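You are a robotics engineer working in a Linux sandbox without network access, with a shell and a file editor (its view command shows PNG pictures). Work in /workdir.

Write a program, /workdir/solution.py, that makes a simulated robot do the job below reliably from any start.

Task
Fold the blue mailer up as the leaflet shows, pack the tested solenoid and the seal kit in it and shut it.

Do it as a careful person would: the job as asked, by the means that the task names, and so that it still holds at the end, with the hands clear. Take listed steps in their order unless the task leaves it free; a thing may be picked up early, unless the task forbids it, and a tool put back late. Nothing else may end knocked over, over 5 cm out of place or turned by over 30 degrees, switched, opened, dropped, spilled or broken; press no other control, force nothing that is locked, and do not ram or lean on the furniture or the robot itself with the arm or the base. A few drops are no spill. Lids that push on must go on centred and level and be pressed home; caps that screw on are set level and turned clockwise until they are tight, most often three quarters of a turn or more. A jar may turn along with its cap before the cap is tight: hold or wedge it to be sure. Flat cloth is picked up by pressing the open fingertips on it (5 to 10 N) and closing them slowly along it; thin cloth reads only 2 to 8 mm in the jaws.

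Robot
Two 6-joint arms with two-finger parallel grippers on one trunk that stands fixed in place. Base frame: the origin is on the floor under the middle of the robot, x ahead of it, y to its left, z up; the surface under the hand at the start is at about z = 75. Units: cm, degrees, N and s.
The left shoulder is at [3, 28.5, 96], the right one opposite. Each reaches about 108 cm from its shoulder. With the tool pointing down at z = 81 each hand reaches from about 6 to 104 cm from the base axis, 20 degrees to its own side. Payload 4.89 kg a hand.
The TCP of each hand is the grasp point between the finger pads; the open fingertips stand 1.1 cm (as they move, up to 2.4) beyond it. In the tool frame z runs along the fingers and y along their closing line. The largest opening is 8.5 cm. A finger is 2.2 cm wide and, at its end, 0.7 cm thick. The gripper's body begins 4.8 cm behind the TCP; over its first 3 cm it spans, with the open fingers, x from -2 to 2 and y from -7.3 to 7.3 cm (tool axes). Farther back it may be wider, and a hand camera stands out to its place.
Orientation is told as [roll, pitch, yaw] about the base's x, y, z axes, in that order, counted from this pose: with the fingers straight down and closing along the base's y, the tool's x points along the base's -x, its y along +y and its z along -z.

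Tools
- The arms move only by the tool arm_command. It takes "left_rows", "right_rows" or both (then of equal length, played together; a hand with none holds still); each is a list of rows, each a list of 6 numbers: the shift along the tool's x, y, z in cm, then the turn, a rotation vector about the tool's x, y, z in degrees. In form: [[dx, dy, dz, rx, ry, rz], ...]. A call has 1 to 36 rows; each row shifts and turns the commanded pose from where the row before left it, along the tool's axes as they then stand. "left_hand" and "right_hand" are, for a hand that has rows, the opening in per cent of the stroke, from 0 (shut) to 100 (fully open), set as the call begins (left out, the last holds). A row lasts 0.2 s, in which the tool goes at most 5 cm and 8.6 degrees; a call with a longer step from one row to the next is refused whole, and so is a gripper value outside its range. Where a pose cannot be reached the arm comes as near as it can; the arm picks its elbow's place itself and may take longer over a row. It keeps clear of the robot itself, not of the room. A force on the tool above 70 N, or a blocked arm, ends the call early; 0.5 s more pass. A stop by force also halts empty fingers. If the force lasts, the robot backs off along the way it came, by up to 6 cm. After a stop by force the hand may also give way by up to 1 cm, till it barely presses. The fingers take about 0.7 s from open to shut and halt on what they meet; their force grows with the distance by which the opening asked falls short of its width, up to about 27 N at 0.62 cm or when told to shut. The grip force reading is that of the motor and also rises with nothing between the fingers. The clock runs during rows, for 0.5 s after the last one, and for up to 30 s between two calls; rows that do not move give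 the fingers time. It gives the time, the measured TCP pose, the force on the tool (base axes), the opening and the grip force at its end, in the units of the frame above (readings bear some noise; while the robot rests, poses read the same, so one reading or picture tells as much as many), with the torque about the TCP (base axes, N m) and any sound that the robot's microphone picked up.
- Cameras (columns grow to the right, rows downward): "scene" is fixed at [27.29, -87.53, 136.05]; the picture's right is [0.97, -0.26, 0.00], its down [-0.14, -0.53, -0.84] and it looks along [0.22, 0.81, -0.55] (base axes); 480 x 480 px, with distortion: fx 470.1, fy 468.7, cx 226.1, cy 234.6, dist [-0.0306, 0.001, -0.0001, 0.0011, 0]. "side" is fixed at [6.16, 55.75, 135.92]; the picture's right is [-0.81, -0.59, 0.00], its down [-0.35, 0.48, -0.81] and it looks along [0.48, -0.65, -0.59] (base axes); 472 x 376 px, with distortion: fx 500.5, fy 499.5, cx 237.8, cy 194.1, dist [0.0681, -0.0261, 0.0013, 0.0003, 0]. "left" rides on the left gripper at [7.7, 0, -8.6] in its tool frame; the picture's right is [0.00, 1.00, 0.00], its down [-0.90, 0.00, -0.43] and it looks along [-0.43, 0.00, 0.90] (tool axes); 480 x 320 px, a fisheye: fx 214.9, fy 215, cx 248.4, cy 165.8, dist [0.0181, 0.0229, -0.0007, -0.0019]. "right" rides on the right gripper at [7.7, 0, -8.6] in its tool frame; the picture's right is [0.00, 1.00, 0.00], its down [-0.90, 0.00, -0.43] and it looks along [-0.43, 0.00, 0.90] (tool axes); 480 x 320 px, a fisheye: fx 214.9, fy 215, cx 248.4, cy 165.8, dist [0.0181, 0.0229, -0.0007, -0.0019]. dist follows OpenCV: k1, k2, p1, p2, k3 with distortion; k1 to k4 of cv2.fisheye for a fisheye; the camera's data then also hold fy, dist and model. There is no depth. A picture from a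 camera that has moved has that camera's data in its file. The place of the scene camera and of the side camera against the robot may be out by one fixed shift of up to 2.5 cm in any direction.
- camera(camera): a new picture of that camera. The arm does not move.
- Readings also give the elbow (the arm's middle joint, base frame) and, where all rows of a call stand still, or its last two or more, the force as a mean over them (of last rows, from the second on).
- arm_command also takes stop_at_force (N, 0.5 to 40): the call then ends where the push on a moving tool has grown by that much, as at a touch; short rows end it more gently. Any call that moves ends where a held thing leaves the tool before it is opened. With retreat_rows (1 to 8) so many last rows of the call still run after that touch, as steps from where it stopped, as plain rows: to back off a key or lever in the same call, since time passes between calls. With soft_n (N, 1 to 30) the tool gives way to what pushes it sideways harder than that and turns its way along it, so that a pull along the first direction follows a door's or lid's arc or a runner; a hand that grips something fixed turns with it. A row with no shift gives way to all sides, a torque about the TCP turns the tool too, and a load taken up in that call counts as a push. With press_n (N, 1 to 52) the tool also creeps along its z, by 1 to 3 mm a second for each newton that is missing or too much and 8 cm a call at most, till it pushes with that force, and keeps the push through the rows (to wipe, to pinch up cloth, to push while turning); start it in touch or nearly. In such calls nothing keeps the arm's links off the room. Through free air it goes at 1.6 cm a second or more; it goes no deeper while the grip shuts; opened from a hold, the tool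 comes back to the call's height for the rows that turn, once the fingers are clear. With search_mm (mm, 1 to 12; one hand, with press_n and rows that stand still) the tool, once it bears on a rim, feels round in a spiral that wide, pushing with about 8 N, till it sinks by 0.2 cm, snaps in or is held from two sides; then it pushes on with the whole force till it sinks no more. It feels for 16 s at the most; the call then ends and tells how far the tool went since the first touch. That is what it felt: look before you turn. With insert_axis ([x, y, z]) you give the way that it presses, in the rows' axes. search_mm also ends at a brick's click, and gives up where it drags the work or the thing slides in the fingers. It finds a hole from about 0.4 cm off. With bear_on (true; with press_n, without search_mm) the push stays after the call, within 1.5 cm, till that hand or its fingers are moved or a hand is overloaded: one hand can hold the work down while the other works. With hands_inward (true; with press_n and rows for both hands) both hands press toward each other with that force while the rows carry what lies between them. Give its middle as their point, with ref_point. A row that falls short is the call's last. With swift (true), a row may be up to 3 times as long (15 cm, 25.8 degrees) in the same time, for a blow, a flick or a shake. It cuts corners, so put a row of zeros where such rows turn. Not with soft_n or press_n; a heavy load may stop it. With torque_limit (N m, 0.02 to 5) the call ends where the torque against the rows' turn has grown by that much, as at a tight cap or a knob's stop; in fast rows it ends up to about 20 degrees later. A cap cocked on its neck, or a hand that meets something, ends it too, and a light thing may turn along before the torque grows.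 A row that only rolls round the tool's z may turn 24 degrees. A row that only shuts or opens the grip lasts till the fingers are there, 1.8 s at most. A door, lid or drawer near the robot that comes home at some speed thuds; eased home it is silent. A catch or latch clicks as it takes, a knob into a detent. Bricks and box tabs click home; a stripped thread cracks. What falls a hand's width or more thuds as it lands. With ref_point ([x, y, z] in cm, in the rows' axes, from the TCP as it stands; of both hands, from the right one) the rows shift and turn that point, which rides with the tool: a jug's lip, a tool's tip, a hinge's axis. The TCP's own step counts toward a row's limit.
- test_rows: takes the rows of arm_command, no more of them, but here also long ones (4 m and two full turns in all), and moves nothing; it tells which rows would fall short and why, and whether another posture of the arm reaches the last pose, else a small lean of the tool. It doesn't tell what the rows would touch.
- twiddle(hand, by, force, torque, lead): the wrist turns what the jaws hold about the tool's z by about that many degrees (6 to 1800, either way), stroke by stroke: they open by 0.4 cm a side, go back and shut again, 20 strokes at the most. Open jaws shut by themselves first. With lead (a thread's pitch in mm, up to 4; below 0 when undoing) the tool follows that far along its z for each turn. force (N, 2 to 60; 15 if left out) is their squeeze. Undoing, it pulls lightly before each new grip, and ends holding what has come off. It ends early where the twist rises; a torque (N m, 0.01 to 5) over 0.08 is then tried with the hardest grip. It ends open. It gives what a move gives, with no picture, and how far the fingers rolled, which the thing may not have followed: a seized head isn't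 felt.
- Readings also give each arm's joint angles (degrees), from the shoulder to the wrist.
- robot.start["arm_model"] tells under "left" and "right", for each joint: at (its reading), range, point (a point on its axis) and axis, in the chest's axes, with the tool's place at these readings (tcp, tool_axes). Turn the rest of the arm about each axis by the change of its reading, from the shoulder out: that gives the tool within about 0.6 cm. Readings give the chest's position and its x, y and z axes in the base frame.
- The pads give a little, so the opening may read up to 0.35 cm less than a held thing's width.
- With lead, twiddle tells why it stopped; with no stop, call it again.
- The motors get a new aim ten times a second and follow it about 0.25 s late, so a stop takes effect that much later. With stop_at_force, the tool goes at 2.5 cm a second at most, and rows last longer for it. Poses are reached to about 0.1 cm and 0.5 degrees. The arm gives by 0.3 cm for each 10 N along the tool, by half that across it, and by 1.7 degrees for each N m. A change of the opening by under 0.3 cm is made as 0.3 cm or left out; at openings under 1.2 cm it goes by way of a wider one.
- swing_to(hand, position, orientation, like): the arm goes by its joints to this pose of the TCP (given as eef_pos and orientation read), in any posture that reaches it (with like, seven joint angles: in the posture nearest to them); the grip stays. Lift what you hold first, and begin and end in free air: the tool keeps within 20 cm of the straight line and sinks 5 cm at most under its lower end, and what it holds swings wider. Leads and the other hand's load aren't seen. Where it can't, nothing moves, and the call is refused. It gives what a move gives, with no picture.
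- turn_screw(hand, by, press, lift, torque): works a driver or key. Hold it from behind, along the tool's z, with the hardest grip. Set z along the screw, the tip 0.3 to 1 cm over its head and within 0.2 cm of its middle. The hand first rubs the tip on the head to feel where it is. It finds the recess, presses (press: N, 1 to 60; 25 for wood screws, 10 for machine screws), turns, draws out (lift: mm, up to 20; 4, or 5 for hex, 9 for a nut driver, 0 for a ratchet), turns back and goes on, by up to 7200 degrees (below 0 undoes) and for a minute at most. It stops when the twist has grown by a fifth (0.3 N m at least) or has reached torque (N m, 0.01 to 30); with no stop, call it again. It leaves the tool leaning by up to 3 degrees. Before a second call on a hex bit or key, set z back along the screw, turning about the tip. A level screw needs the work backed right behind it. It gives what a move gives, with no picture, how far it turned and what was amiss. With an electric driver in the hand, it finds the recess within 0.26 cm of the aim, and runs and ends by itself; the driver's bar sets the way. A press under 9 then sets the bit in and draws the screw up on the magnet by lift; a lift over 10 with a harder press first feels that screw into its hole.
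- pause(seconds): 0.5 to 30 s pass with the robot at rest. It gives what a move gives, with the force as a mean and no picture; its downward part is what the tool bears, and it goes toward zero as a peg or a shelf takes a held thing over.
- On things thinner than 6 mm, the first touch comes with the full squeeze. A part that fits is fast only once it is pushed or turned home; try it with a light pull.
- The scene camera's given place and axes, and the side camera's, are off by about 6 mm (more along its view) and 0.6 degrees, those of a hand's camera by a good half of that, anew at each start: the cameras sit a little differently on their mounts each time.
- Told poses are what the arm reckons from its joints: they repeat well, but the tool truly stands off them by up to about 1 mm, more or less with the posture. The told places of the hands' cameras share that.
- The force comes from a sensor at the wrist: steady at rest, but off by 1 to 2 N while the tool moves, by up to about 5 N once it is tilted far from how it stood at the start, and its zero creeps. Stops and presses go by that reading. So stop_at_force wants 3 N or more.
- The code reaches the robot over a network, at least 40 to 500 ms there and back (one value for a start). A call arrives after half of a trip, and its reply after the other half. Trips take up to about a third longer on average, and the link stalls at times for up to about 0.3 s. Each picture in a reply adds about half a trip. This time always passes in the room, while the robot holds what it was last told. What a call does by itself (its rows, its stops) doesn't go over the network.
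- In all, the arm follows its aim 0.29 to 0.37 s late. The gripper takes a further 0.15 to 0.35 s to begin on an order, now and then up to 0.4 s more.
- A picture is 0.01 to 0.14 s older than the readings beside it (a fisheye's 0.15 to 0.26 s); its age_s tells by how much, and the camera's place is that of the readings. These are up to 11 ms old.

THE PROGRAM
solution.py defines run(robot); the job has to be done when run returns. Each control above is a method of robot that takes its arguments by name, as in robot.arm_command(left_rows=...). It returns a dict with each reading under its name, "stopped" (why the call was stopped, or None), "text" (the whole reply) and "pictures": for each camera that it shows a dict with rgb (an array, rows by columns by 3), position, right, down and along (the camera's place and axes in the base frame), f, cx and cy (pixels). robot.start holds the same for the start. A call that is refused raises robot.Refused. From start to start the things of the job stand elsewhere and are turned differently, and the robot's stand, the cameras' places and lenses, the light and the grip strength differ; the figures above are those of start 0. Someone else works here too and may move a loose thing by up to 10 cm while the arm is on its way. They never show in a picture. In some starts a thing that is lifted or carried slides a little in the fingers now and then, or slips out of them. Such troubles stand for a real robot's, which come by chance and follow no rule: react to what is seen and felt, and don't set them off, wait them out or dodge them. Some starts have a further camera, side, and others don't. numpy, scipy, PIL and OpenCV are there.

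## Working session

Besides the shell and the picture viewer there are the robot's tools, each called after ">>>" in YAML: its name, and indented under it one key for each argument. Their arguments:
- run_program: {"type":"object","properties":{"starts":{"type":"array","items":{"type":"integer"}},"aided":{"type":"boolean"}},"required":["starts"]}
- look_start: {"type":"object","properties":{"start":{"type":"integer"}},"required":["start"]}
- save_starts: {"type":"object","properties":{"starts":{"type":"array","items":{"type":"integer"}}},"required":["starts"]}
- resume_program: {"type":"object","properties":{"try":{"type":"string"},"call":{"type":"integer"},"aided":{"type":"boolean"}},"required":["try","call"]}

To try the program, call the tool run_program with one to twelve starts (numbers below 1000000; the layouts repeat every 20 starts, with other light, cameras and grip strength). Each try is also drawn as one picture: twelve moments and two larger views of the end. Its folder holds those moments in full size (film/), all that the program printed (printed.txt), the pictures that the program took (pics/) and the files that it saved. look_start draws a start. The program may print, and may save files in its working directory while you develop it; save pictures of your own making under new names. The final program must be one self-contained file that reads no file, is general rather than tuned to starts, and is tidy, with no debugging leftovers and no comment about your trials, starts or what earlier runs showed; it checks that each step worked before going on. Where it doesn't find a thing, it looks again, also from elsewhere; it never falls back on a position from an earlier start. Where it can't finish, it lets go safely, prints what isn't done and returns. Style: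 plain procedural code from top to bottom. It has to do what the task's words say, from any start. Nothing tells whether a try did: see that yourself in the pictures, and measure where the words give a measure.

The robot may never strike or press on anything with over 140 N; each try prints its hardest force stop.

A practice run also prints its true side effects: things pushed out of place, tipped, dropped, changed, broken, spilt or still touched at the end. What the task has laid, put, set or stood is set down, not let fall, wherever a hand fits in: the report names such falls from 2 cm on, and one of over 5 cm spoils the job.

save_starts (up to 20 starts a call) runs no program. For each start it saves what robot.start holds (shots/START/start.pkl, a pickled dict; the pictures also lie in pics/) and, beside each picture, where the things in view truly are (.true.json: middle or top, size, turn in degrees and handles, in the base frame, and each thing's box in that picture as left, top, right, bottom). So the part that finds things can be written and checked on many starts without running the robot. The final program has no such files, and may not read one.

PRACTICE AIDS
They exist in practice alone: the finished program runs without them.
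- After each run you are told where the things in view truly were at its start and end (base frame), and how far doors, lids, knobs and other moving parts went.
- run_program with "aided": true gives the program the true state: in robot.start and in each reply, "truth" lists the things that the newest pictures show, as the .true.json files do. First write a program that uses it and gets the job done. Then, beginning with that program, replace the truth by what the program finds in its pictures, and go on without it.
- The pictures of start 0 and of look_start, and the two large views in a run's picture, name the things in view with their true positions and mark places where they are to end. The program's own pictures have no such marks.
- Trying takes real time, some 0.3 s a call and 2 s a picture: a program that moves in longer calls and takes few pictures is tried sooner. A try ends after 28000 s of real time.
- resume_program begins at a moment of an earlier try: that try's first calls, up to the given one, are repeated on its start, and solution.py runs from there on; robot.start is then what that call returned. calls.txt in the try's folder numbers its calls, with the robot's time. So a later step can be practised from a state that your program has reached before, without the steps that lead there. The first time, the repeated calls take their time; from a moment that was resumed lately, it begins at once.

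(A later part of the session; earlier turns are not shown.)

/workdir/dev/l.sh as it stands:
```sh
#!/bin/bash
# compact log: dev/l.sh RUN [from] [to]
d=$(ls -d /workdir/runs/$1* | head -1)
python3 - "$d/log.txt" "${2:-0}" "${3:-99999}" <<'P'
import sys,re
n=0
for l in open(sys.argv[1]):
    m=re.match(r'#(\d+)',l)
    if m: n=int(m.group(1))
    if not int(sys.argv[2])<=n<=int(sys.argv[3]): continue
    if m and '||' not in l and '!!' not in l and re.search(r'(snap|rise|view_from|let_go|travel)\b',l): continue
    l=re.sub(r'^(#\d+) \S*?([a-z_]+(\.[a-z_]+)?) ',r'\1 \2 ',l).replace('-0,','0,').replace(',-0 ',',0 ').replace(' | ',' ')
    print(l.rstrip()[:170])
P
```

>>> run_program:
  starts: [3,6,16,17]
  aided: true

```text
start 3: the program ran to its end; ended at 264 s after 110 calls; force stops 0; side effects: none; picture: runs/053_start3/film.png
truly, at the start (base frame, cm): blue mailer middle [65.9, 3.9, 75.1], turned -140.0 degrees; tested solenoid middle [52.8, 23.9, 76.2], turned -43.0 degrees; blue mailer inside top [66.1, 3.6, 75.3], turned -140.0 degrees; seal kit middle [53.2, -21.0, 75.9], turned 94.0 degrees; blue mailer right lid wing middle [68.9, -16.5, 75.1], turned to 0.0 degrees (shut 90.0, open 0.0); blue mailer left front ear middle [69.1, 18.0, 75.1], turned to -0.0 degrees (shut 90.0, open 0.0); red spool middle [63.5, -40.1, 77.6], turned -90.0 degrees; blue mailer tuck flap middle [82.4, -16.2, 75.1], turned to -0.0 degrees (shut 90.0, open 0.0); blue mailer right back ear middle [62.6, -10.2, 75.1], turned to 0.0 degrees (shut 90.0, open 0.0); blue mailer lid middle [77.1, -9.7, 75.1], turned to -0.0 degrees (shut 90.0, open 0.0); gold spool middle [63.5, -44.7, 77.5], turned -90.0 degrees; blue spring middle [56.0, -40.1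, 76.7], turned -90.0 degrees; blue mailer front wall middle [60.2, 10.7, 75.1], turned to 0.0 degrees (shut 90.0, open 0.0); blue mailer left wall top middle [78.3, 14.2, 75.1], turned to 0.0 degrees (shut 90.0, open 0.0); blue mailer left inner wall middle [81.1, 16.5, 75.1], turned to 0.0 degrees (shut 90.0, open 0.0); blue mailer left outer wall middle [75.6, 11.9, 75.1], turned to -0.0 degrees (shut 90.0, open 0.0)
truly, at the end (base frame, cm): blue mailer middle [52.3, 2.5, 75.2], turned -90.0 degrees; tested solenoid middle [71.3, 34.5, 76.2], turned -90.0 degrees; blue mailer inside top [52.7, 2.5, 75.3], turned -90.0 degrees; seal kit middle [66.0, -30.0, 75.9], turned 0.0 degrees; blue mailer left back ear middle [61.1, 13.9, 75.2], turned to 0.6 degrees (shut 90.0, open 0.0); blue mailer right front ear middle [43.5, -9.0, 75.2], turned to 1.2 degrees (shut 90.0, open 0.0); blue mailer left wall top middle [52.4, 18.6, 75.2], turned to 0.1 degrees (shut 90.0, open 0.0); blue mailer right wall top middle [52.2, -13.7, 75.2], turned to 0.9 degrees (shut 90.0, open 0.0); blue mailer left outer wall middle [52.4, 15.1, 75.2], turned to 0.1 degrees (shut 90.0, open 0.0); blue mailer right outer wall middle [52.2, -10.1, 75.2], turned to 0.5 degrees (shut 90.0, open 0.0); blue mailer right inner wall middle [52.2, -17.2, 75.4], turned to 0.7 degrees (shut 90.0, open 0.0); blue mailer left inner wall middle [52.4, 22.2, 75.2], turned to -0.1 degrees (shut 90.0, open 0.0); blue mailer left lid wing middle [70.0, 13.0, 75.2], turned to 0.2 degrees (shut 90.0, open 0.0); blue mailer back wall middle [61.2, 2.4, 75.2], turned to -0.1 degrees (shut 90.0, open 0.0); blue mailer left front ear middle [43.6, 14.0, 75.2], turned to 0.5 degrees (shut 90.0, open 0.0); blue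 mailer front wall middle [43.4, 2.5, 75.1], turned to -0.0 degrees (shut 90.0, open 0.0)
truly, parts that move: blue mailer right lid wing turns from 90 (shut) to 0 (open) degrees: 0 at the start, 0 to 0.8 on the way, 0.8 at the end; blue mailer left front ear turns from 90 (shut) to 0 (open) degrees: -0 at the start, -0.7 to 0.7 on the way, 0.5 at the end; blue mailer tuck flap turns from 90 (shut) to 0 (open) degrees: -0 at the start, -0 to -0 on the way, 0 at the end; blue mailer right back ear turns from 90 (shut) to 0 (open) degrees: 0 at the start, 0 to 0.9 on the way, 0.9 at the end; blue mailer lid turns from 90 (shut) to 0 (open) degrees: -0 at the start, -0 to 0.1 on the way, 0.1 at the end; blue mailer front wall turns from 90 (shut) to 0 (open) degrees: 0 at the start, 0 to 0 on the way, -0 at the end; blue mailer left wall top turns from 90 (shut) to 0 (open) degrees: 0 at the start, -0.1 to 0.1 on the way, 0.1 at the end; blue mailer left inner wall turns from 90 (shut) to 0 (open) degrees: 0 at the start, -0.1 to 0 on the way, -0.1 at the end
Setback on the way to line up the blank: the solenoid is not between the fingers
Setback on the way to line up the blank: the mailer is caught on something
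Setback on the way to line up the blank: the mailer is caught on something
Setback on the way to line up the blank: the mailer is caught on something
Not done: line up the blank; fold the back wall up; fold the front wall up; fold the ears in; roll the side walls; pack the solenoid; pack the seal kit; fold the lid's wings; shut the lid

start 6: the program ran to its end; ended at 135 s after 65 calls; force stops 0; side effects: none; picture: runs/053_start6/film.png
truly, at the start (base frame, cm): blue mailer middle [56.8, 2.4, 75.1], turned 23.0 degrees; tested solenoid middle [47.4, 38.1, 76.2], turned -131.0 degrees; blue mailer inside top [56.6, 2.7, 75.3], turned 23.0 degrees; seal kit middle [73.4, -15.5, 75.9], turned 167.0 degrees; red spool middle [53.5, -40.1, 77.6], turned -90.0 degrees; gold spool middle [53.5, -44.7, 77.5], turned -90.0 degrees; blue mailer front wall middle [60.2, -5.8, 75.1], turned to 0.0 degrees (shut 90.0, open 0.0); blue mailer left front ear middle [49.6, -10.2, 75.1], turned to -0.0 degrees (shut 90.0, open 0.0); blue spring middle [46.0, -40.1, 76.7], turned -90.0 degrees; black spool middle [53.5, -49.3, 77.4], turned -90.0 degrees; blue mailer right lid wing middle [59.7, 22.8, 75.1], turned to 0.0 degrees (shut 90.0, open 0.0); green spring middle [46.0, -44.7, 76.6], turned -90.0 degrees; blue mailer right front ear middle [70.8, -1.2, 75.1], turned to -0.0 degrees (shut 90.0, open 0.0); blue mailer tuck flap middle [46.7, 26.4, 75.1], turned to -0.0 degrees (shut 90.0, open 0.0); silver spool middle [53.5, -53.9, 77.3], turned -90.0 degrees; purple spring middle [46.0, -49.3, 76.5], turned -90.0 degrees
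truly, at the end (base frame, cm): blue mailer middle [48.3, -6.2, 75.2], turned -3.0 degrees; tested solenoid middle [64.5, 33.9, 76.2], turned -91.0 degrees; blue mailer inside top [48.3, -5.8, 75.3], turned -3.0 degrees; seal kit middle [76.9, -18.4, 75.9], turned 180.0 degrees; blue mailer right back ear middle [60.3, 1.9, 75.2], turned to 1.3 degrees (shut 90.0, open 0.0); blue mailer left front ear middle [36.3, -14.3, 75.2], turned to -0.3 degrees (shut 90.0, open 0.0); blue mailer right wall top middle [64.4, -7.2, 75.2], turned to 0.3 degrees (shut 90.0, open 0.0); blue mailer right outer wall middle [60.9, -6.9, 75.2], turned to 0.2 degrees (shut 90.0, open 0.0); blue mailer right inner wall middle [68.0, -7.3, 75.2], turned to 0.0 degrees (shut 90.0, open 0.0); blue mailer right lid wing middle [59.9, 10.8, 75.2], turned to 0.9 degrees (shut 90.0, open 0.0); blue mailer left outer wall middle [35.7, -5.5, 75.1], turned to -0.7 degrees (shut 90.0, open 0.0); blue mailer front wall middle [47.8, -15.1, 75.2], turned to 0.0 degrees (shut 90.0, open 0.0); blue mailer left wall top middle [32.1, -5.3, 75.1], turned to 0.0 degrees (shut 90.0, open 0.0); blue mailer back wall middle [48.8, 2.7, 75.2], turned to -0.0 degrees (shut 90.0, open 0.0); blue mailer left inner wall middle [28.6, -5.1, 75.1], turned to 0.0 degrees (shut 90.0, open 0.0); blue mailer right front ear middle [59.3, -15.6, 75.2], turned to 0.8 degrees (shut 90.0, open 0.0)
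truly, parts that move: blue mailer front wall turns from 90 (shut) to 0 (open) degrees: 0 at the start, 0 to 0 on the way, 0 at the end; blue mailer left front ear turns from 90 (shut) to 0 (open) degrees: -0 at the start, -0.3 to -0 on the way, -0.3 at the end; blue mailer right lid wing turns from 90 (shut) to 0 (open) degrees: 0 at the start, 0 to 0.9 on the way, 0.9 at the end; blue mailer right front ear turns from 90 (shut) to 0 (open) degrees: -0 at the start, -0 to 0.8 on the way, 0.8 at the end; blue mailer tuck flap turns from 90 (shut) to 0 (open) degrees: -0 at the start, -0 to -0 on the way, -0 at the end; blue mailer left outer wall turns from 90 (shut) to 0 (open) degrees: -0 at the start, -6.1 to -0 on the way, -0.7 at the end; blue mailer right back ear turns from 90 (shut) to 0 (open) degrees: 0 at the start, 0 to 1.6 on the way, 1.3 at the end; blue mailer back wall turns from 90 (shut) to 0 (open) degrees: -0 at the start, -0.1 to -0 on the way, -0 at the end
Setback on the way to line up the blank: the left hand could not get where it was sent
Setback on the way to line up the blank: the left hand could not get where it was sent
Setback on the way to line up the blank: the left hand could not get where it was sent
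Setback on the way to line up the blank: the left hand could not get where it was sent
Not done: line up the blank; fold the back wall up; fold the front wall up; fold the ears in; roll the side walls; pack the solenoid; pack the seal kit; fold the lid's wings; shut the lid

start 16: the program ran to its end; ended at 1112 s after 429 calls; force stops 0; side effects: none; picture: runs/053_start16/film.png
truly, at the start (base frame, cm): blue mailer middle [52.5, 1.9, 75.1], turned -31.0 degrees; tested solenoid middle [47.0, 35.4, 76.2], turned -128.0 degrees; blue mailer inside top [52.7, 2.3, 75.3], turned -31.0 degrees; seal kit middle [47.2, -20.0, 75.9], turned 156.0 degrees; blue mailer right front ear middle [57.8, -11.5, 75.1], turned to -0.0 degrees (shut 90.0, open 0.0); blue mailer tuck flap middle [65.8, 24.3, 75.1], turned to -0.0 degrees (shut 90.0, open 0.0); red spool middle [53.5, -40.1, 77.6], turned -90.0 degrees; blue mailer right inner wall middle [69.4, -8.2, 75.1], turned to 0.0 degrees (shut 90.0, open 0.0); blue mailer right wall top middle [66.4, -6.4, 75.1], turned to 0.0 degrees (shut 90.0, open 0.0); blue mailer right outer wall middle [63.3, -4.5, 75.1], turned to -0.0 degrees (shut 90.0, open 0.0); blue mailer front wall middle [47.9, -5.7, 75.1], turned to 0.0 degrees (shut 90.0, open 0.0); blue mailer left lid wing middle [52.4, 22.5, 75.1], turned to 0.0 degrees (shut 90.0, open 0.0); blue mailer lid middle [61.5, 17.1, 75.1], turned to -0.0 degrees (shut 90.0, open 0.0); gold spool middle [53.5, -44.7, 77.5], turned -90.0 degrees; blue spring middle [46.0, -40.1, 76.7], turned -90.0 degrees; blue mailer right back ear middle [66.8, 3.6, 75.1], turned to 0.0 degrees (shut 90.0, open 0.0)
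truly, at the end (base frame, cm): blue mailer middle [50.1, 2.8, 75.1], turned -91.0 degrees; tested solenoid middle [50.1, 6.4, 76.5], turned -90.0 degrees; blue mailer inside top [50.5, 2.8, 75.3], turned -91.0 degrees; seal kit middle [50.4, 0.8, 76.2], turned 179.0 degrees; blue mailer left wall top middle [50.2, 11.9, 81.6], turned to 93.5 degrees (shut 90.0, open 0.0); blue mailer right wall top middle [49.9, -6.2, 81.6], turned to 93.4 degrees (shut 90.0, open 0.0); blue mailer left lid wing middle [50.3, 11.0, 79.0], turned to 90.9 degrees (shut 90.0, open 0.0); blue mailer right lid wing middle [50.1, -5.3, 79.0], turned to 91.8 degrees (shut 90.0, open 0.0); blue mailer right back ear middle [53.0, -6.2, 78.2], turned to 89.5 degrees (shut 90.0, open 0.0); blue mailer left back ear middle [53.3, 11.8, 78.2], turned to 89.5 degrees (shut 90.0, open 0.0); blue mailer left outer wall middle [50.2, 12.2, 78.4], turned to 89.6 degrees (shut 90.0, open 0.0); blue mailer right outer wall middle [49.9, -6.5, 78.4], turned to 89.6 degrees (shut 90.0, open 0.0); blue mailer right inner wall middle [49.9, -5.8, 78.4], turned to 85.9 degrees (shut 90.0, open 0.0); blue mailer left inner wall middle [50.2, 11.5, 78.4], turned to 85.8 degrees (shut 90.0, open 0.0); blue mailer left front ear middle [47.0, 11.9, 78.3], turned to 89.5 degrees (shut 90.0, open 0.0); blue mailer right front ear middle [46.8, -6.1, 78.3], turned to 89.5 degrees (shut 90.0, open 0.0)
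truly, parts that move: blue mailer right front ear turns from 90 (shut) to 0 (open) degrees: -0 at the start, -73.9 to 169.8 on the way, 89.5 at the end; blue mailer tuck flap turns from 90 (shut) to 0 (open) degrees: -0 at the start, -15.8 to 116.9 on the way, 88.3 at the end; blue mailer right inner wall turns from 90 (shut) to 0 (open) degrees: 0 at the start, 0 to 109.2 on the way, 85.9 at the end; blue mailer right wall top turns from 90 (shut) to 0 (open) degrees: 0 at the start, -0.7 to 99.3 on the way, 93.4 at the end; blue mailer right outer wall turns from 90 (shut) to 0 (open) degrees: -0 at the start, -1.6 to 90.4 on the way, 89.6 at the end; blue mailer front wall turns from 90 (shut) to 0 (open) degrees: 0 at the start, 0 to 159.9 on the way, 89.3 at the end; blue mailer left lid wing turns from 90 (shut) to 0 (open) degrees: 0 at the start, -6.8 to 170.3 on the way, 90.9 at the end; blue mailer lid turns from 90 (shut) to 0 (open) degrees: -0 at the start, -1.3 to 91.3 on the way, 91.3 at the end
Setback on the way to line up the blank: the mailer is caught on something
Setback on the way to line up the blank: the mailer is caught on something
Setback on the way to pack the solenoid: the solenoid is not between the fingers
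The mailer is folded, packed and shut.

start 17: the program ran to its end; ended at 231 s after 84 calls; force stops 0; side effects: none; picture: runs/053_start17/film.png
truly, at the start (base frame, cm): blue mailer middle [56.6, -12.9, 75.1], turned 68.0 degrees; tested solenoid middle [43.9, 19.9, 76.2], turned -11.0 degrees; blue mailer inside top [56.2, -12.8, 75.3], turned 68.0 degrees; seal kit middle [33.1, -44.6, 75.9], turned 66.0 degrees; blue mailer right inner wall middle [63.9, 5.4, 75.1], turned to 0.0 degrees (shut 90.0, open 0.0); blue mailer right wall top middle [62.6, 2.1, 75.1], turned to 0.0 degrees (shut 90.0, open 0.0); blue mailer right outer wall middle [61.2, -1.2, 75.1], turned to -0.0 degrees (shut 90.0, open 0.0); blue mailer right front ear middle [69.0, -5.5, 75.1], turned to -0.0 degrees (shut 90.0, open 0.0); blue mailer right back ear middle [52.7, 1.0, 75.1], turned to 0.0 degrees (shut 90.0, open 0.0); blue mailer right lid wing middle [44.1, 3.5, 75.1], turned to 0.0 degrees (shut 90.0, open 0.0); leaflet middle [82.8, -15.9, 88.3], turned -94.0 degrees; blue mailer front wall middle [64.8, -16.2, 75.1], turned to 0.0 degrees (shut 90.0, open 0.0); blue mailer back wall middle [48.3, -9.6, 75.1], turned to -0.0 degrees (shut 90.0, open 0.0); blue mailer left front ear middle [60.5, -26.8, 75.1], turned to -0.0 degrees (shut 90.0, open 0.0); blue mailer left inner wall middle [49.3, -31.2, 75.1], turned to 0.0 degrees (shut 90.0, open 0.0); red spool middle [43.5, -55.1, 77.6], turned -90.0 degrees
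truly, at the end (base frame, cm): blue mailer middle [40.9, -15.2, 75.2], turned 15.0 degrees; tested solenoid middle [68.4, 19.0, 76.2], turned 90.0 degrees; blue mailer inside top [40.8, -14.8, 75.3], turned 15.0 degrees; seal kit middle [33.1, -44.6, 75.9], turned 66.0 degrees; blue mailer right back ear middle [49.7, -3.7, 75.2], turned to 0.9 degrees (shut 90.0, open 0.0); blue mailer left front ear middle [32.0, -26.6, 75.2], turned to 0.3 degrees (shut 90.0, open 0.0); blue mailer left wall top middle [25.2, -19.3, 75.2], turned to 0.0 degrees (shut 90.0, open 0.0); blue mailer right wall top middle [56.5, -11.0, 75.2], turned to 0.0 degrees (shut 90.0, open 0.0); blue mailer left inner wall middle [21.8, -20.3, 75.2], turned to 0.0 degrees (shut 90.0, open 0.0); blue mailer right outer wall middle [53.0, -11.9, 75.2], turned to -0.1 degrees (shut 90.0, open 0.0); blue mailer left outer wall middle [28.7, -18.4, 75.2], turned to 0.3 degrees (shut 90.0, open 0.0); blue mailer right inner wall middle [59.9, -10.1, 75.2], turned to 0.0 degrees (shut 90.0, open 0.0); blue mailer right lid wing middle [46.6, 4.6, 75.2], turned to 0.1 degrees (shut 90.0, open 0.0); blue mailer back wall middle [38.6, -6.6, 75.2], turned to -0.2 degrees (shut 90.0, open 0.0); blue mailer front wall middle [43.1, -23.7, 75.2], turned to -0.0 degrees (shut 90.0, open 0.0); blue mailer right front ear middle [54.2, -20.7, 75.2], turned to -0.0 degrees (shut 90.0, open 0.0)
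truly, parts that move: blue mailer right inner wall turns from 90 (shut) to 0 (open) degrees: 0 at the start, 0 to 0 on the way, 0 at the end; blue mailer right wall top turns from 90 (shut) to 0 (open) degrees: 0 at the start, 0 to 0 on the way, 0 at the end; blue mailer right outer wall turns from 90 (shut) to 0 (open) degrees: -0 at the start, -0.1 to -0 on the way, -0.1 at the end; blue mailer right front ear turns from 90 (shut) to 0 (open) degrees: -0 at the start, -0 to -0 on the way, -0 at the end; blue mailer right back ear turns from 90 (shut) to 0 (open) degrees: 0 at the start, 0 to 0.9 on the way, 0.9 at the end; blue mailer right lid wing turns from 90 (shut) to 0 (open) degrees: 0 at the start, 0 to 0.1 on the way, 0.1 at the end; blue mailer front wall turns from 90 (shut) to 0 (open) degrees: 0 at the start, 0 to 0 on the way, -0 at the end; blue mailer back wall turns from 90 (shut) to 0 (open) degrees: -0 at the start, -0.2 to -0 on the way, -0.2 at the end
Setback on the way to line up the blank: the left hand could not get where it was sent
Setback on the way to line up the blank: the right hand could not get where it was sent
Setback on the way to line up the blank: the right hand could not get where it was sent
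Setback on the way to line up the blank: the right hand could not get where it was sent
Not done: line up the blank; fold the back wall up; fold the front wall up; fold the ears in; roll the side walls; pack the solenoid; pack the seal kit; fold the lid's wings; shut the lid
```

```bash
cd /workdir; dev/s.sh 053
```

```text
##### 053_start16 thing / Setback on the way to line up the blank: the mailer is caught on something / Setback on the way to pack the solenoid: the solenoid is not between the fingers / The mailer is folded, packed and shut.
 steps 0 11 64 79 96 147 198 234 318 327 356 378 404 | fits .96 .96 .97 .97 .96 .96 .95 .95 .96 .96 .96 .96 .96 .91 .91 .92 .93 .93 .94 .94 .95 .95 .95 .95 .95 .95 .95 .96 .97
 err -.2/.3/.1 .1/-.1/.2 -.1/.2/.2 -.1/.2/.1 -.2/.1/.1 -.2/.1/.1 -.1/.1/.3 -.1/.1/.3 -.1/.1/-.4 -.1/.1/-.4 -.1/.1/-.4 -.1/.1/-.4 -.1/.1/-.4 0/.1/-.3 -.1/.2/-.2 -.2/.1/.2 0/.2/.1 0/.2/.1 -.1/.1/-.2 0/.1/-.2 .3/.1/-.6 .3/.1/-.6 .2/.1/-.5 .2/.1/.3 .2/.1/.3 .1/.1/.3 .1/.1/.2 .3/0/.2 .1/.1/0
     !!SETBACK the mailer is caught on something
     !!SETBACK the mailer is caught on something
     !!SETBACK the solenoid is not between the fingers
 end LID91 TF88 BW90 LBE90 RBE91 FW90 LFE92 RFE91 RLW92 LOW90 RIW86 ROW90 RWT95 LLW91 LIW86 LWT94 clicks 4
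##### 053_start17  it was sent / Not done: line up the blank; fold the back wall up; fold the front wall up; fold the ears in; roll the side walls; pack the solenoid; pack the seal kit; fold the lid's wings; shut the lid
 steps 0 10 45 58 71 | fits .96 .96 .96 .96 .97 .97 .96 .96 .96 .96
 err .1/.2/.7 0/.1/.2 -.1/0/.5 -.1/-.1/.3 -.3/0/-.5 -.3/0/-.5 -.2/0/-.1 -.2/0/-.1 -.2/0/-.2 -.2/0/-.1
     !!SETBACK the left hand could not get where it was sent
     !!SETBACK the right hand could not get where it was sent
     !!SETBACK the right hand could not get where it was sent
     !!SETBACK the right hand could not get where it was sent
 end  clicks 0
##### 053_start3 on something / Not done: line up the blank; fold the back wall up; fold the front wall up; fold the ears in; roll the side walls; pack the solenoid; pack the seal kit; fold the lid's wings; shut the lid
 steps 0 11 25 80 95 | fits .94 .95 .96 .96 .96 .95 .95 .96 .96
 err -.1/0/-.7 -.4/-.1/-.1 -.2/.1/-.7 -.1/.1/-.8 -.1/.1/-.8 -.2/.1/-.3 -.2/.1/-.3 -.1/.1/.2 -.2/.1/.2
     !!SETBACK the solenoid is not between the fingers
     !!SETBACK the mailer is caught on something
     !!SETBACK the mailer is caught on something
     !!SETBACK the mailer is caught on something
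 end  clicks 0
##### 053_start6  it was sent / Not done: line up the blank; fold the back wall up; fold the front wall up; fold the ears in; roll the side walls; pack the solenoid; pack the seal kit; fold the lid's wings; shut the lid
 steps 0 11 62 63 64 | fits .96 .92 .96 .96
 err -.6/-.2/-.3 .1/-.1/.3 -.1/0/-.2 -.1/0/-.1
     !!SETBACK the left hand could not get where it was sent
     !!SETBACK the left hand could not get where it was sent
     !!SETBACK the left hand could not get where it was sent
     !!SETBACK the left hand could not get where it was sent
 end LOW-1 clicks 0
```

```bash
cd /workdir; dev/l.sh 053_start3 11 30 | cut -c1-150; dev/l.sh 053_start3 66 110 | grep -v feel| cut -c1-150; echo; dev/l.sh 053_start6 44 70 | cut -c1-150; echo;  dev/l.sh 053_start17 30 58 | cut -c1-150
```

```text
  @@ mailer [  65.52    3.77 -140.14] err [-0.38 -0.13 -0.14] mech [-10.9  -3.9  50. ]  0.956
  @@ cal err [-0.03  0.14 -0.7 ] [ 0.37  0.03 -0.45  0.1   0.03  0.25] [-0.11  0.22  0.28 -0.19 -0.08  0.05]
  @@ solenoid 0.91 [52.7  24.05 46.  ]
  @@ seal kit 0.90 [ 53.   -21.15  94.  ]
  @@ spots {'turn': array([58.25,  2.  ]), 'back': array([ 54.25,   2.  , -90.  ]), 'front': array([ 61.25,   2.  , -90.  ]), 'work': array([ 53.25,  
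== line up the blank 11
  @@ mailer [  65.72    3.97 -140.73] err [-0.18  0.07 -0.73] mech [-0.03  0.14 -0.7 ]  0.967
#17 make_room.pick l -2.8,-23.8,30.9 F-1,0,1
#18 pick.approach l -2.7,-23.8,12.9 F-1,-1,1
#19 pick.approach l -2.7,-23.8,10.0 F0,0,1
  @@ solenoid 0.88 [52.75 24.25 46.  ]
#21 make_room.pick l -3.0,-24.0,5.1 F-1,-1,0 w5.63 || sol[57.4,26.6,76.2]-43
#22 pick.approach l -3.0,-23.9,0.5 F0,0,0 w5.63
#23 pick.grip l -3.0,-23.9,0.5 F-1,-1,1
  !!SETBACK the solenoid is not between the fingers
#24 back_off.withdraw l -1.3,-23.7,10.4 F-1,-1,0
== line up the blank 25
  @@ mailer [  65.79    3.99 -140.77] err [-0.11  0.09 -0.77] mech [-0.18  0.07 -0.73]  0.966
#30 make_room.pick l -2.9,-24.0,30.9 F-1,0,0
  @@ mailer [  65.79    3.97 -140.76] err [-0.11  0.07 -0.76] mech [-0.11  0.09 -0.77]  0.965
#70 line_up.slide l -16.1,-7.0,10.1 F0,0,1 r 16.0,7.1,10.0 F1,0,0
#71 line_up.slide l -16.1,-6.9,0.8 F-1,0,1
#73 line_up.slide r 16.0,7.1,0.7 F0,0,0
#75 line_up.slide l -1.9,-22.5,0.0 F-4,-3,0 r 22.1,0.5,0.0 F4,3,0 || box[51.0,6.1,75.2]-119
#76 line_up.slide l 7.3,-23.2,-0.1 F0,-3,0 r 16.2,8.8,0.1 F0,2,0 touch || box[52.1,2.1,75.2]-89
  !!SETBACK the mailer is caught on something
#77 back_off.withdraw l 7.3,-23.1,10.0 F-1,0,-1
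#79 back_off.withdraw r 16.3,8.7,10.0 F0,0,-1
== line up the blank 80
  @@ mailer [ 51.87   2.26 -89.32] err [-0.23  0.06 -0.32] mech [ 13.69   1.77 -51.76]  0.954
  @@ mailer [ 51.87   2.27 -89.33] err [-0.23  0.07 -0.33] mech [-0.23  0.06 -0.32]  0.954
#86 line_up.slide l -15.9,7.0,10.1 F0,1,0 r 16.0,-7.1,10.0 F0,0,0
#87 line_up.slide l -16.0,7.1,0.7 F-1,0,0
#89 line_up.slide r 16.0,-7.1,0.7 F0,-1,0
#91 line_up.slide l -15.2,6.6,-0.0 F-1,1,0 r 15.4,-6.6,-0.1 F2,-3,0 touch
  !!SETBACK the mailer is caught on something
#92 back_off.withdraw l -15.2,6.6,10.1 F0,0,0
#94 back_off.withdraw r 15.3,-6.5,10.0 F0,0,-0
== line up the blank 95
  @@ mailer [ 51.95   2.4  -89.81] err [-0.15  0.1   0.19] mech [-0.23 -0.03  0.67]  0.964
  @@ mailer [ 51.94   2.39 -89.81] err [-0.16  0.09  0.19] mech [-0.15  0.1   0.19]  0.964
#101 line_up.slide l -16.0,7.0,10.0 F-1,0,1 r 15.9,-7.0,10.0 F1,0,0
#102 line_up.slide l -16.0,7.0,0.7 F-1,0,1
#104 line_up.slide r 16.0,-7.0,0.7 F1,0,0
#106 line_up.slide l -15.2,6.8,0.0 F0,1,0 r 15.3,-6.5,-0.1 F1,-2,0 touch
  !!SETBACK the mailer is caught on something
#107 back_off.withdraw l -15.2,6.7,10.0 F-1,1,0 || box[52.3,2.5,75.2]-90
#109 back_off.withdraw r 15.3,-6.4,10.0 F0,0,-1

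#44 set_down.feel r 10.8,-27.2,0.2 F0,0,1 w4.68 touch || kit[76.9,-18.4,75.9]-180
#45 set_down.grip r 10.8,-27.2,0.2 F0,0,0 w5.69 || kit[76.9,-18.4,75.9]180
#46 make_room.set_down r 10.8,-27.2,3.2 F0,0,0 w5.69
  @@ mailer [56.72  2.39 22.86] err [-0.08 -0.01 -0.14] mech [-0.08  0.02 -0.23]  0.963
#53 line_up.slide l 15.9,7.0,10.1 F0,0,-1 r -16.0,-7.0,10.0 F0,0,0
#54 line_up.slide l 16.1,7.0,0.8 F0,0,-0
#55 slide.feel l 16.1,7.0,-0.0 F0,0,0 touch
#56 line_up.slide r -15.9,-7.0,0.7 F0,0,0
#57 slide.feel r -15.9,-7.0,-0.0 F0,0,1 touch
#58 line_up.slide l 5.2,-6.0,0.2 F3,1,5 r -27.7,-3.2,0.1 F-1,-1,3 || LOW=-6 box[48.2,-6.3,75.3]-3t1
#59 line_up.slide l 15.7,6.7,10.0 F1,0,-1 r -15.8,-6.9,10.0 F0,0,0 || LOW=-1
  !!SETBACK the left hand could not get where it was sent
== line up the blank 62
  !!SETBACK the left hand could not get where it was sent
== line up the blank 63
  !!SETBACK the left hand could not get where it was sent
== line up the blank 64
  !!SETBACK the left hand could not get where it was sent

  @@ mailer [ 56.49 -12.95  68.33] err [-0.11 -0.05  0.33] mech [-0.1  -0.01  0.45]  0.969
#35 line_up.slide l 15.9,7.0,10.0 F0,0,0 r -16.1,-7.0,10.0 F0,0,0
#36 line_up.slide l 15.9,7.0,0.7 F0,0,0
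#37 slide.feel l 15.9,7.0,0.0 F0,0,0 touch
#38 line_up.slide r -16.0,-7.1,0.8 F1,-1,0
#39 slide.feel r -16.1,-7.1,0.0 F1,0,0 touch
#40 line_up.slide l 11.1,9.8,-0.0 F4,1,1 r -21.9,13.9,-0.0 F-3,-1,1 || box[43.5,-13.6,75.2]39
#41 line_up.slide l 6.3,5.5,0.0 F5,-2,0 r -22.4,22.4,-0.0 F-6,4,6 || box[40.5,-15.3,75.2]15
  !!SETBACK the left hand could not get where it was sent
#42 back_off.withdraw l 6.1,5.7,10.0 F0,0,-1 || box[40.9,-15.2,75.2]15
#44 back_off.withdraw r -22.3,22.3,10.0 F0,-1,-0
== line up the blank 45
  @@ mailer [ 40.58 -15.19  14.49] err [-0.32  0.01 -0.51] mech [15.59  2.25 53.33]  0.972
  @@ mailer [ 40.58 -15.19  14.5 ] err [-0.32  0.01 -0.5 ] mech [-0.32  0.01 -0.51]  0.971
#51 line_up.slide l 16.1,7.1,9.9 F0,1,0 r -16.1,-6.9,10.1 F1,0,0
#52 line_up.slide l 16.0,7.1,0.6 F0,0,1
#53 slide.feel l 15.9,7.1,0.0 F0,0,1 touch
#54 line_up.slide r -16.0,-7.1,2.7 F0,-1,-0
  !!SETBACK the right hand could not get where it was sent
#55 back_off.withdraw l 15.9,7.1,10.0 F0,0,-0
#57 back_off.withdraw r -16.0,-7.1,12.7 F0,0,-0
== line up the blank 58
```

```bash
cd /workdir; dev/l.sh 053_start16 55 96 | grep -v feel| cut -c1-150;  dev/l.sh 053_start16 316 345 | cut -c1-150
```

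```text
#55 line_up.slide l -16.0,7.1,0.7 F0,-1,1
#57 line_up.slide r 16.0,-7.1,0.7 F0,-1,0
#59 line_up.slide l -18.1,4.0,0.0 F-2,3,0 r 2.4,-22.1,0.0 F4,-3,3 || box[41.0,-1.7,75.2]-60
#60 line_up.slide l -11.1,11.7,0.1 F0,2,1 r -6.9,-21.4,-0.1 F0,-3,1 touch || box[41.9,2.5,75.2]-90
  !!SETBACK the mailer is caught on something
#61 back_off.withdraw l -11.2,11.6,10.1 F0,0,0
#63 back_off.withdraw r -6.9,-21.4,10.0 F0,0,0
== line up the blank 64
  @@ mailer [ 41.74   2.72 -89.92] err [-0.16  0.12  0.08] mech [10.5  -0.54 59.15]  0.967
  @@ mailer [ 41.74   2.71 -89.91] err [-0.16  0.11  0.09] mech [-0.16  0.12  0.08]  0.966
#70 line_up.slide l -16.0,6.9,10.1 F0,0,1 r 15.9,-7.0,10.0 F0,0,1
#71 line_up.slide l -16.0,7.1,0.8 F0,0,0
#73 line_up.slide r 15.9,-7.0,0.7 F0,0,1
#75 line_up.slide l -15.1,7.0,0.1 F0,1,0 r 15.4,-6.3,-0.1 F2,-3,0 touch
  !!SETBACK the mailer is caught on something
#76 back_off.withdraw l -15.1,6.9,10.1 F0,0,-0
#78 back_off.withdraw r 15.3,-6.2,10.0 F0,0,0
== line up the blank 79
  @@ mailer [ 42.04   2.77 -90.67] err [-0.06  0.07  0.33] mech [-0.36  0.01  1.09]  0.954
  @@ mailer [ 42.04   2.75 -90.66] err [-0.06  0.05  0.34] mech [-0.06  0.07  0.33]  0.954
#85 line_up.slide l -15.9,-7.1,10.1 F0,0,0 r 16.0,7.1,10.0 F0,0,1
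#86 line_up.slide l -15.9,-7.1,0.7 F0,0,0
#88 line_up.slide r 16.0,7.1,0.7 F0,0,1
#90 line_up.slide l -15.0,-4.3,0.0 F-2,-1,0 r 15.5,8.7,0.0 F2,1,1 || box[44.2,2.5,75.2]-90
#91 line_up.slide l -15.8,-6.7,10.1 F0,0,0 r 15.8,6.8,10.0 F0,0,1
  @@ mailer [ 44.07   2.56 -90.4 ] err [-0.13  0.06 -0.4 ] mech [0.05 0.   0.  ]  0.967
  @@ mailer [ 44.07   2.59 -90.41] err [-0.13  0.09 -0.41] mech [-0.13  0.06 -0.4 ]  0.967
== fold the back wall up 96
  @@ mailer [ 44.07   2.58 -90.4 ] err [-0.13  0.08 -0.4 ] mech [-0.13  0.09 -0.41] b0 f0 0.967
  @@ mailer [ 44.07   2.56 -90.4 ] err [-0.13  0.06 -0.4 ] mech [-0.13  0.08 -0.4 ]  0.968
  @@ mailer [ 44.07   2.58 -90.41] err [-0.13  0.08 -0.41] mech [-0.13  0.06 -0.4 ]  0.967
  @@ mailer [ 50.21   2.59 -90.58] err [ 0.31  0.09 -0.58] mech [-0.03  0.09 -0.24] ls92 rs89 b91 lid0 f2 0.951
== pack the solenoid 318
  @@ mailer [ 50.18   2.59 -90.55] err [ 0.28  0.09 -0.55] mech [ 0.31  0.09 -0.58] b91 lid0 f3 0.954
  @@ solenoid 0.41 [ 63.73  -7.26 -88.  ]
#319 pack.pick l -31.5,21.5,30.8 F0,0,1
#320 pick.approach l -31.5,21.5,13.3 F0,0,1
#321 pick.approach l -31.5,21.5,10.4 F1,0,1
  @@ solenoid 0.86 [72.03 33.97 -2.  ]
#323 pack.pick l -31.6,21.8,5.2 F0,0,1 w5.65 || sol[66.5,35.9,76.2]-91
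#324 pick.approach l -31.5,21.8,0.4 F1,0,1 w5.65 || sol[64.5,36.7,76.2]-91
#325 pick.grip l -31.5,21.8,0.4 F1,0,1
  !!SETBACK the solenoid is not between the fingers
#326 back_off.withdraw l -31.6,20.0,10.2 F0,0,1
== pack the solenoid 327
  @@ mailer [ 50.12   2.63 -90.5 ] err [ 0.22  0.13 -0.5 ] mech [ 0.28  0.09 -0.55] b91 lid0 f3 0.957
  @@ solenoid 0.41 [ 63.52  -7.32 -86.  ]
#332 pack.pick l -31.6,21.9,30.9 F1,0,1
#333 pick.approach l -31.6,21.7,12.9 F1,0,1
#334 pick.approach l -31.6,21.7,10.0 F1,0,1
  @@ solenoid 0.90 [64.63 36.82 -2.  ]
#336 pack.pick l -34.3,14.3,10.2 F1,0,1
#337 pick.approach l -34.3,14.4,10.2 F0,0,1
  @@ solenoid 0.82 [64.93 36.72 -2.  ]
#339 pack.pick l -34.2,14.7,5.1 F1,0,1 w5.65
#340 pick.approach l -34.2,14.7,0.5 F1,0,1 w5.65
#341 pick.grip l -34.2,14.7,0.5 F1,0,1 w2.41
#342 pack.pick l -34.2,14.7,2.2 F1,0,0 w2.41 || sol[64.5,36.7,77.9]-91
#343 pack.carry l -34.2,14.7,2.2 F0,0,-1 w2.41
#344 pack.carry l -21.0,-0.3,2.1 F0,0,0 w2.41 || sol[49.3,23.6,77.9]-90t1
#345 pack.carry l -21.0,-0.3,8.8 F0,0,0 w2.41 || sol[49.3,23.6,84.5]-90t1
```

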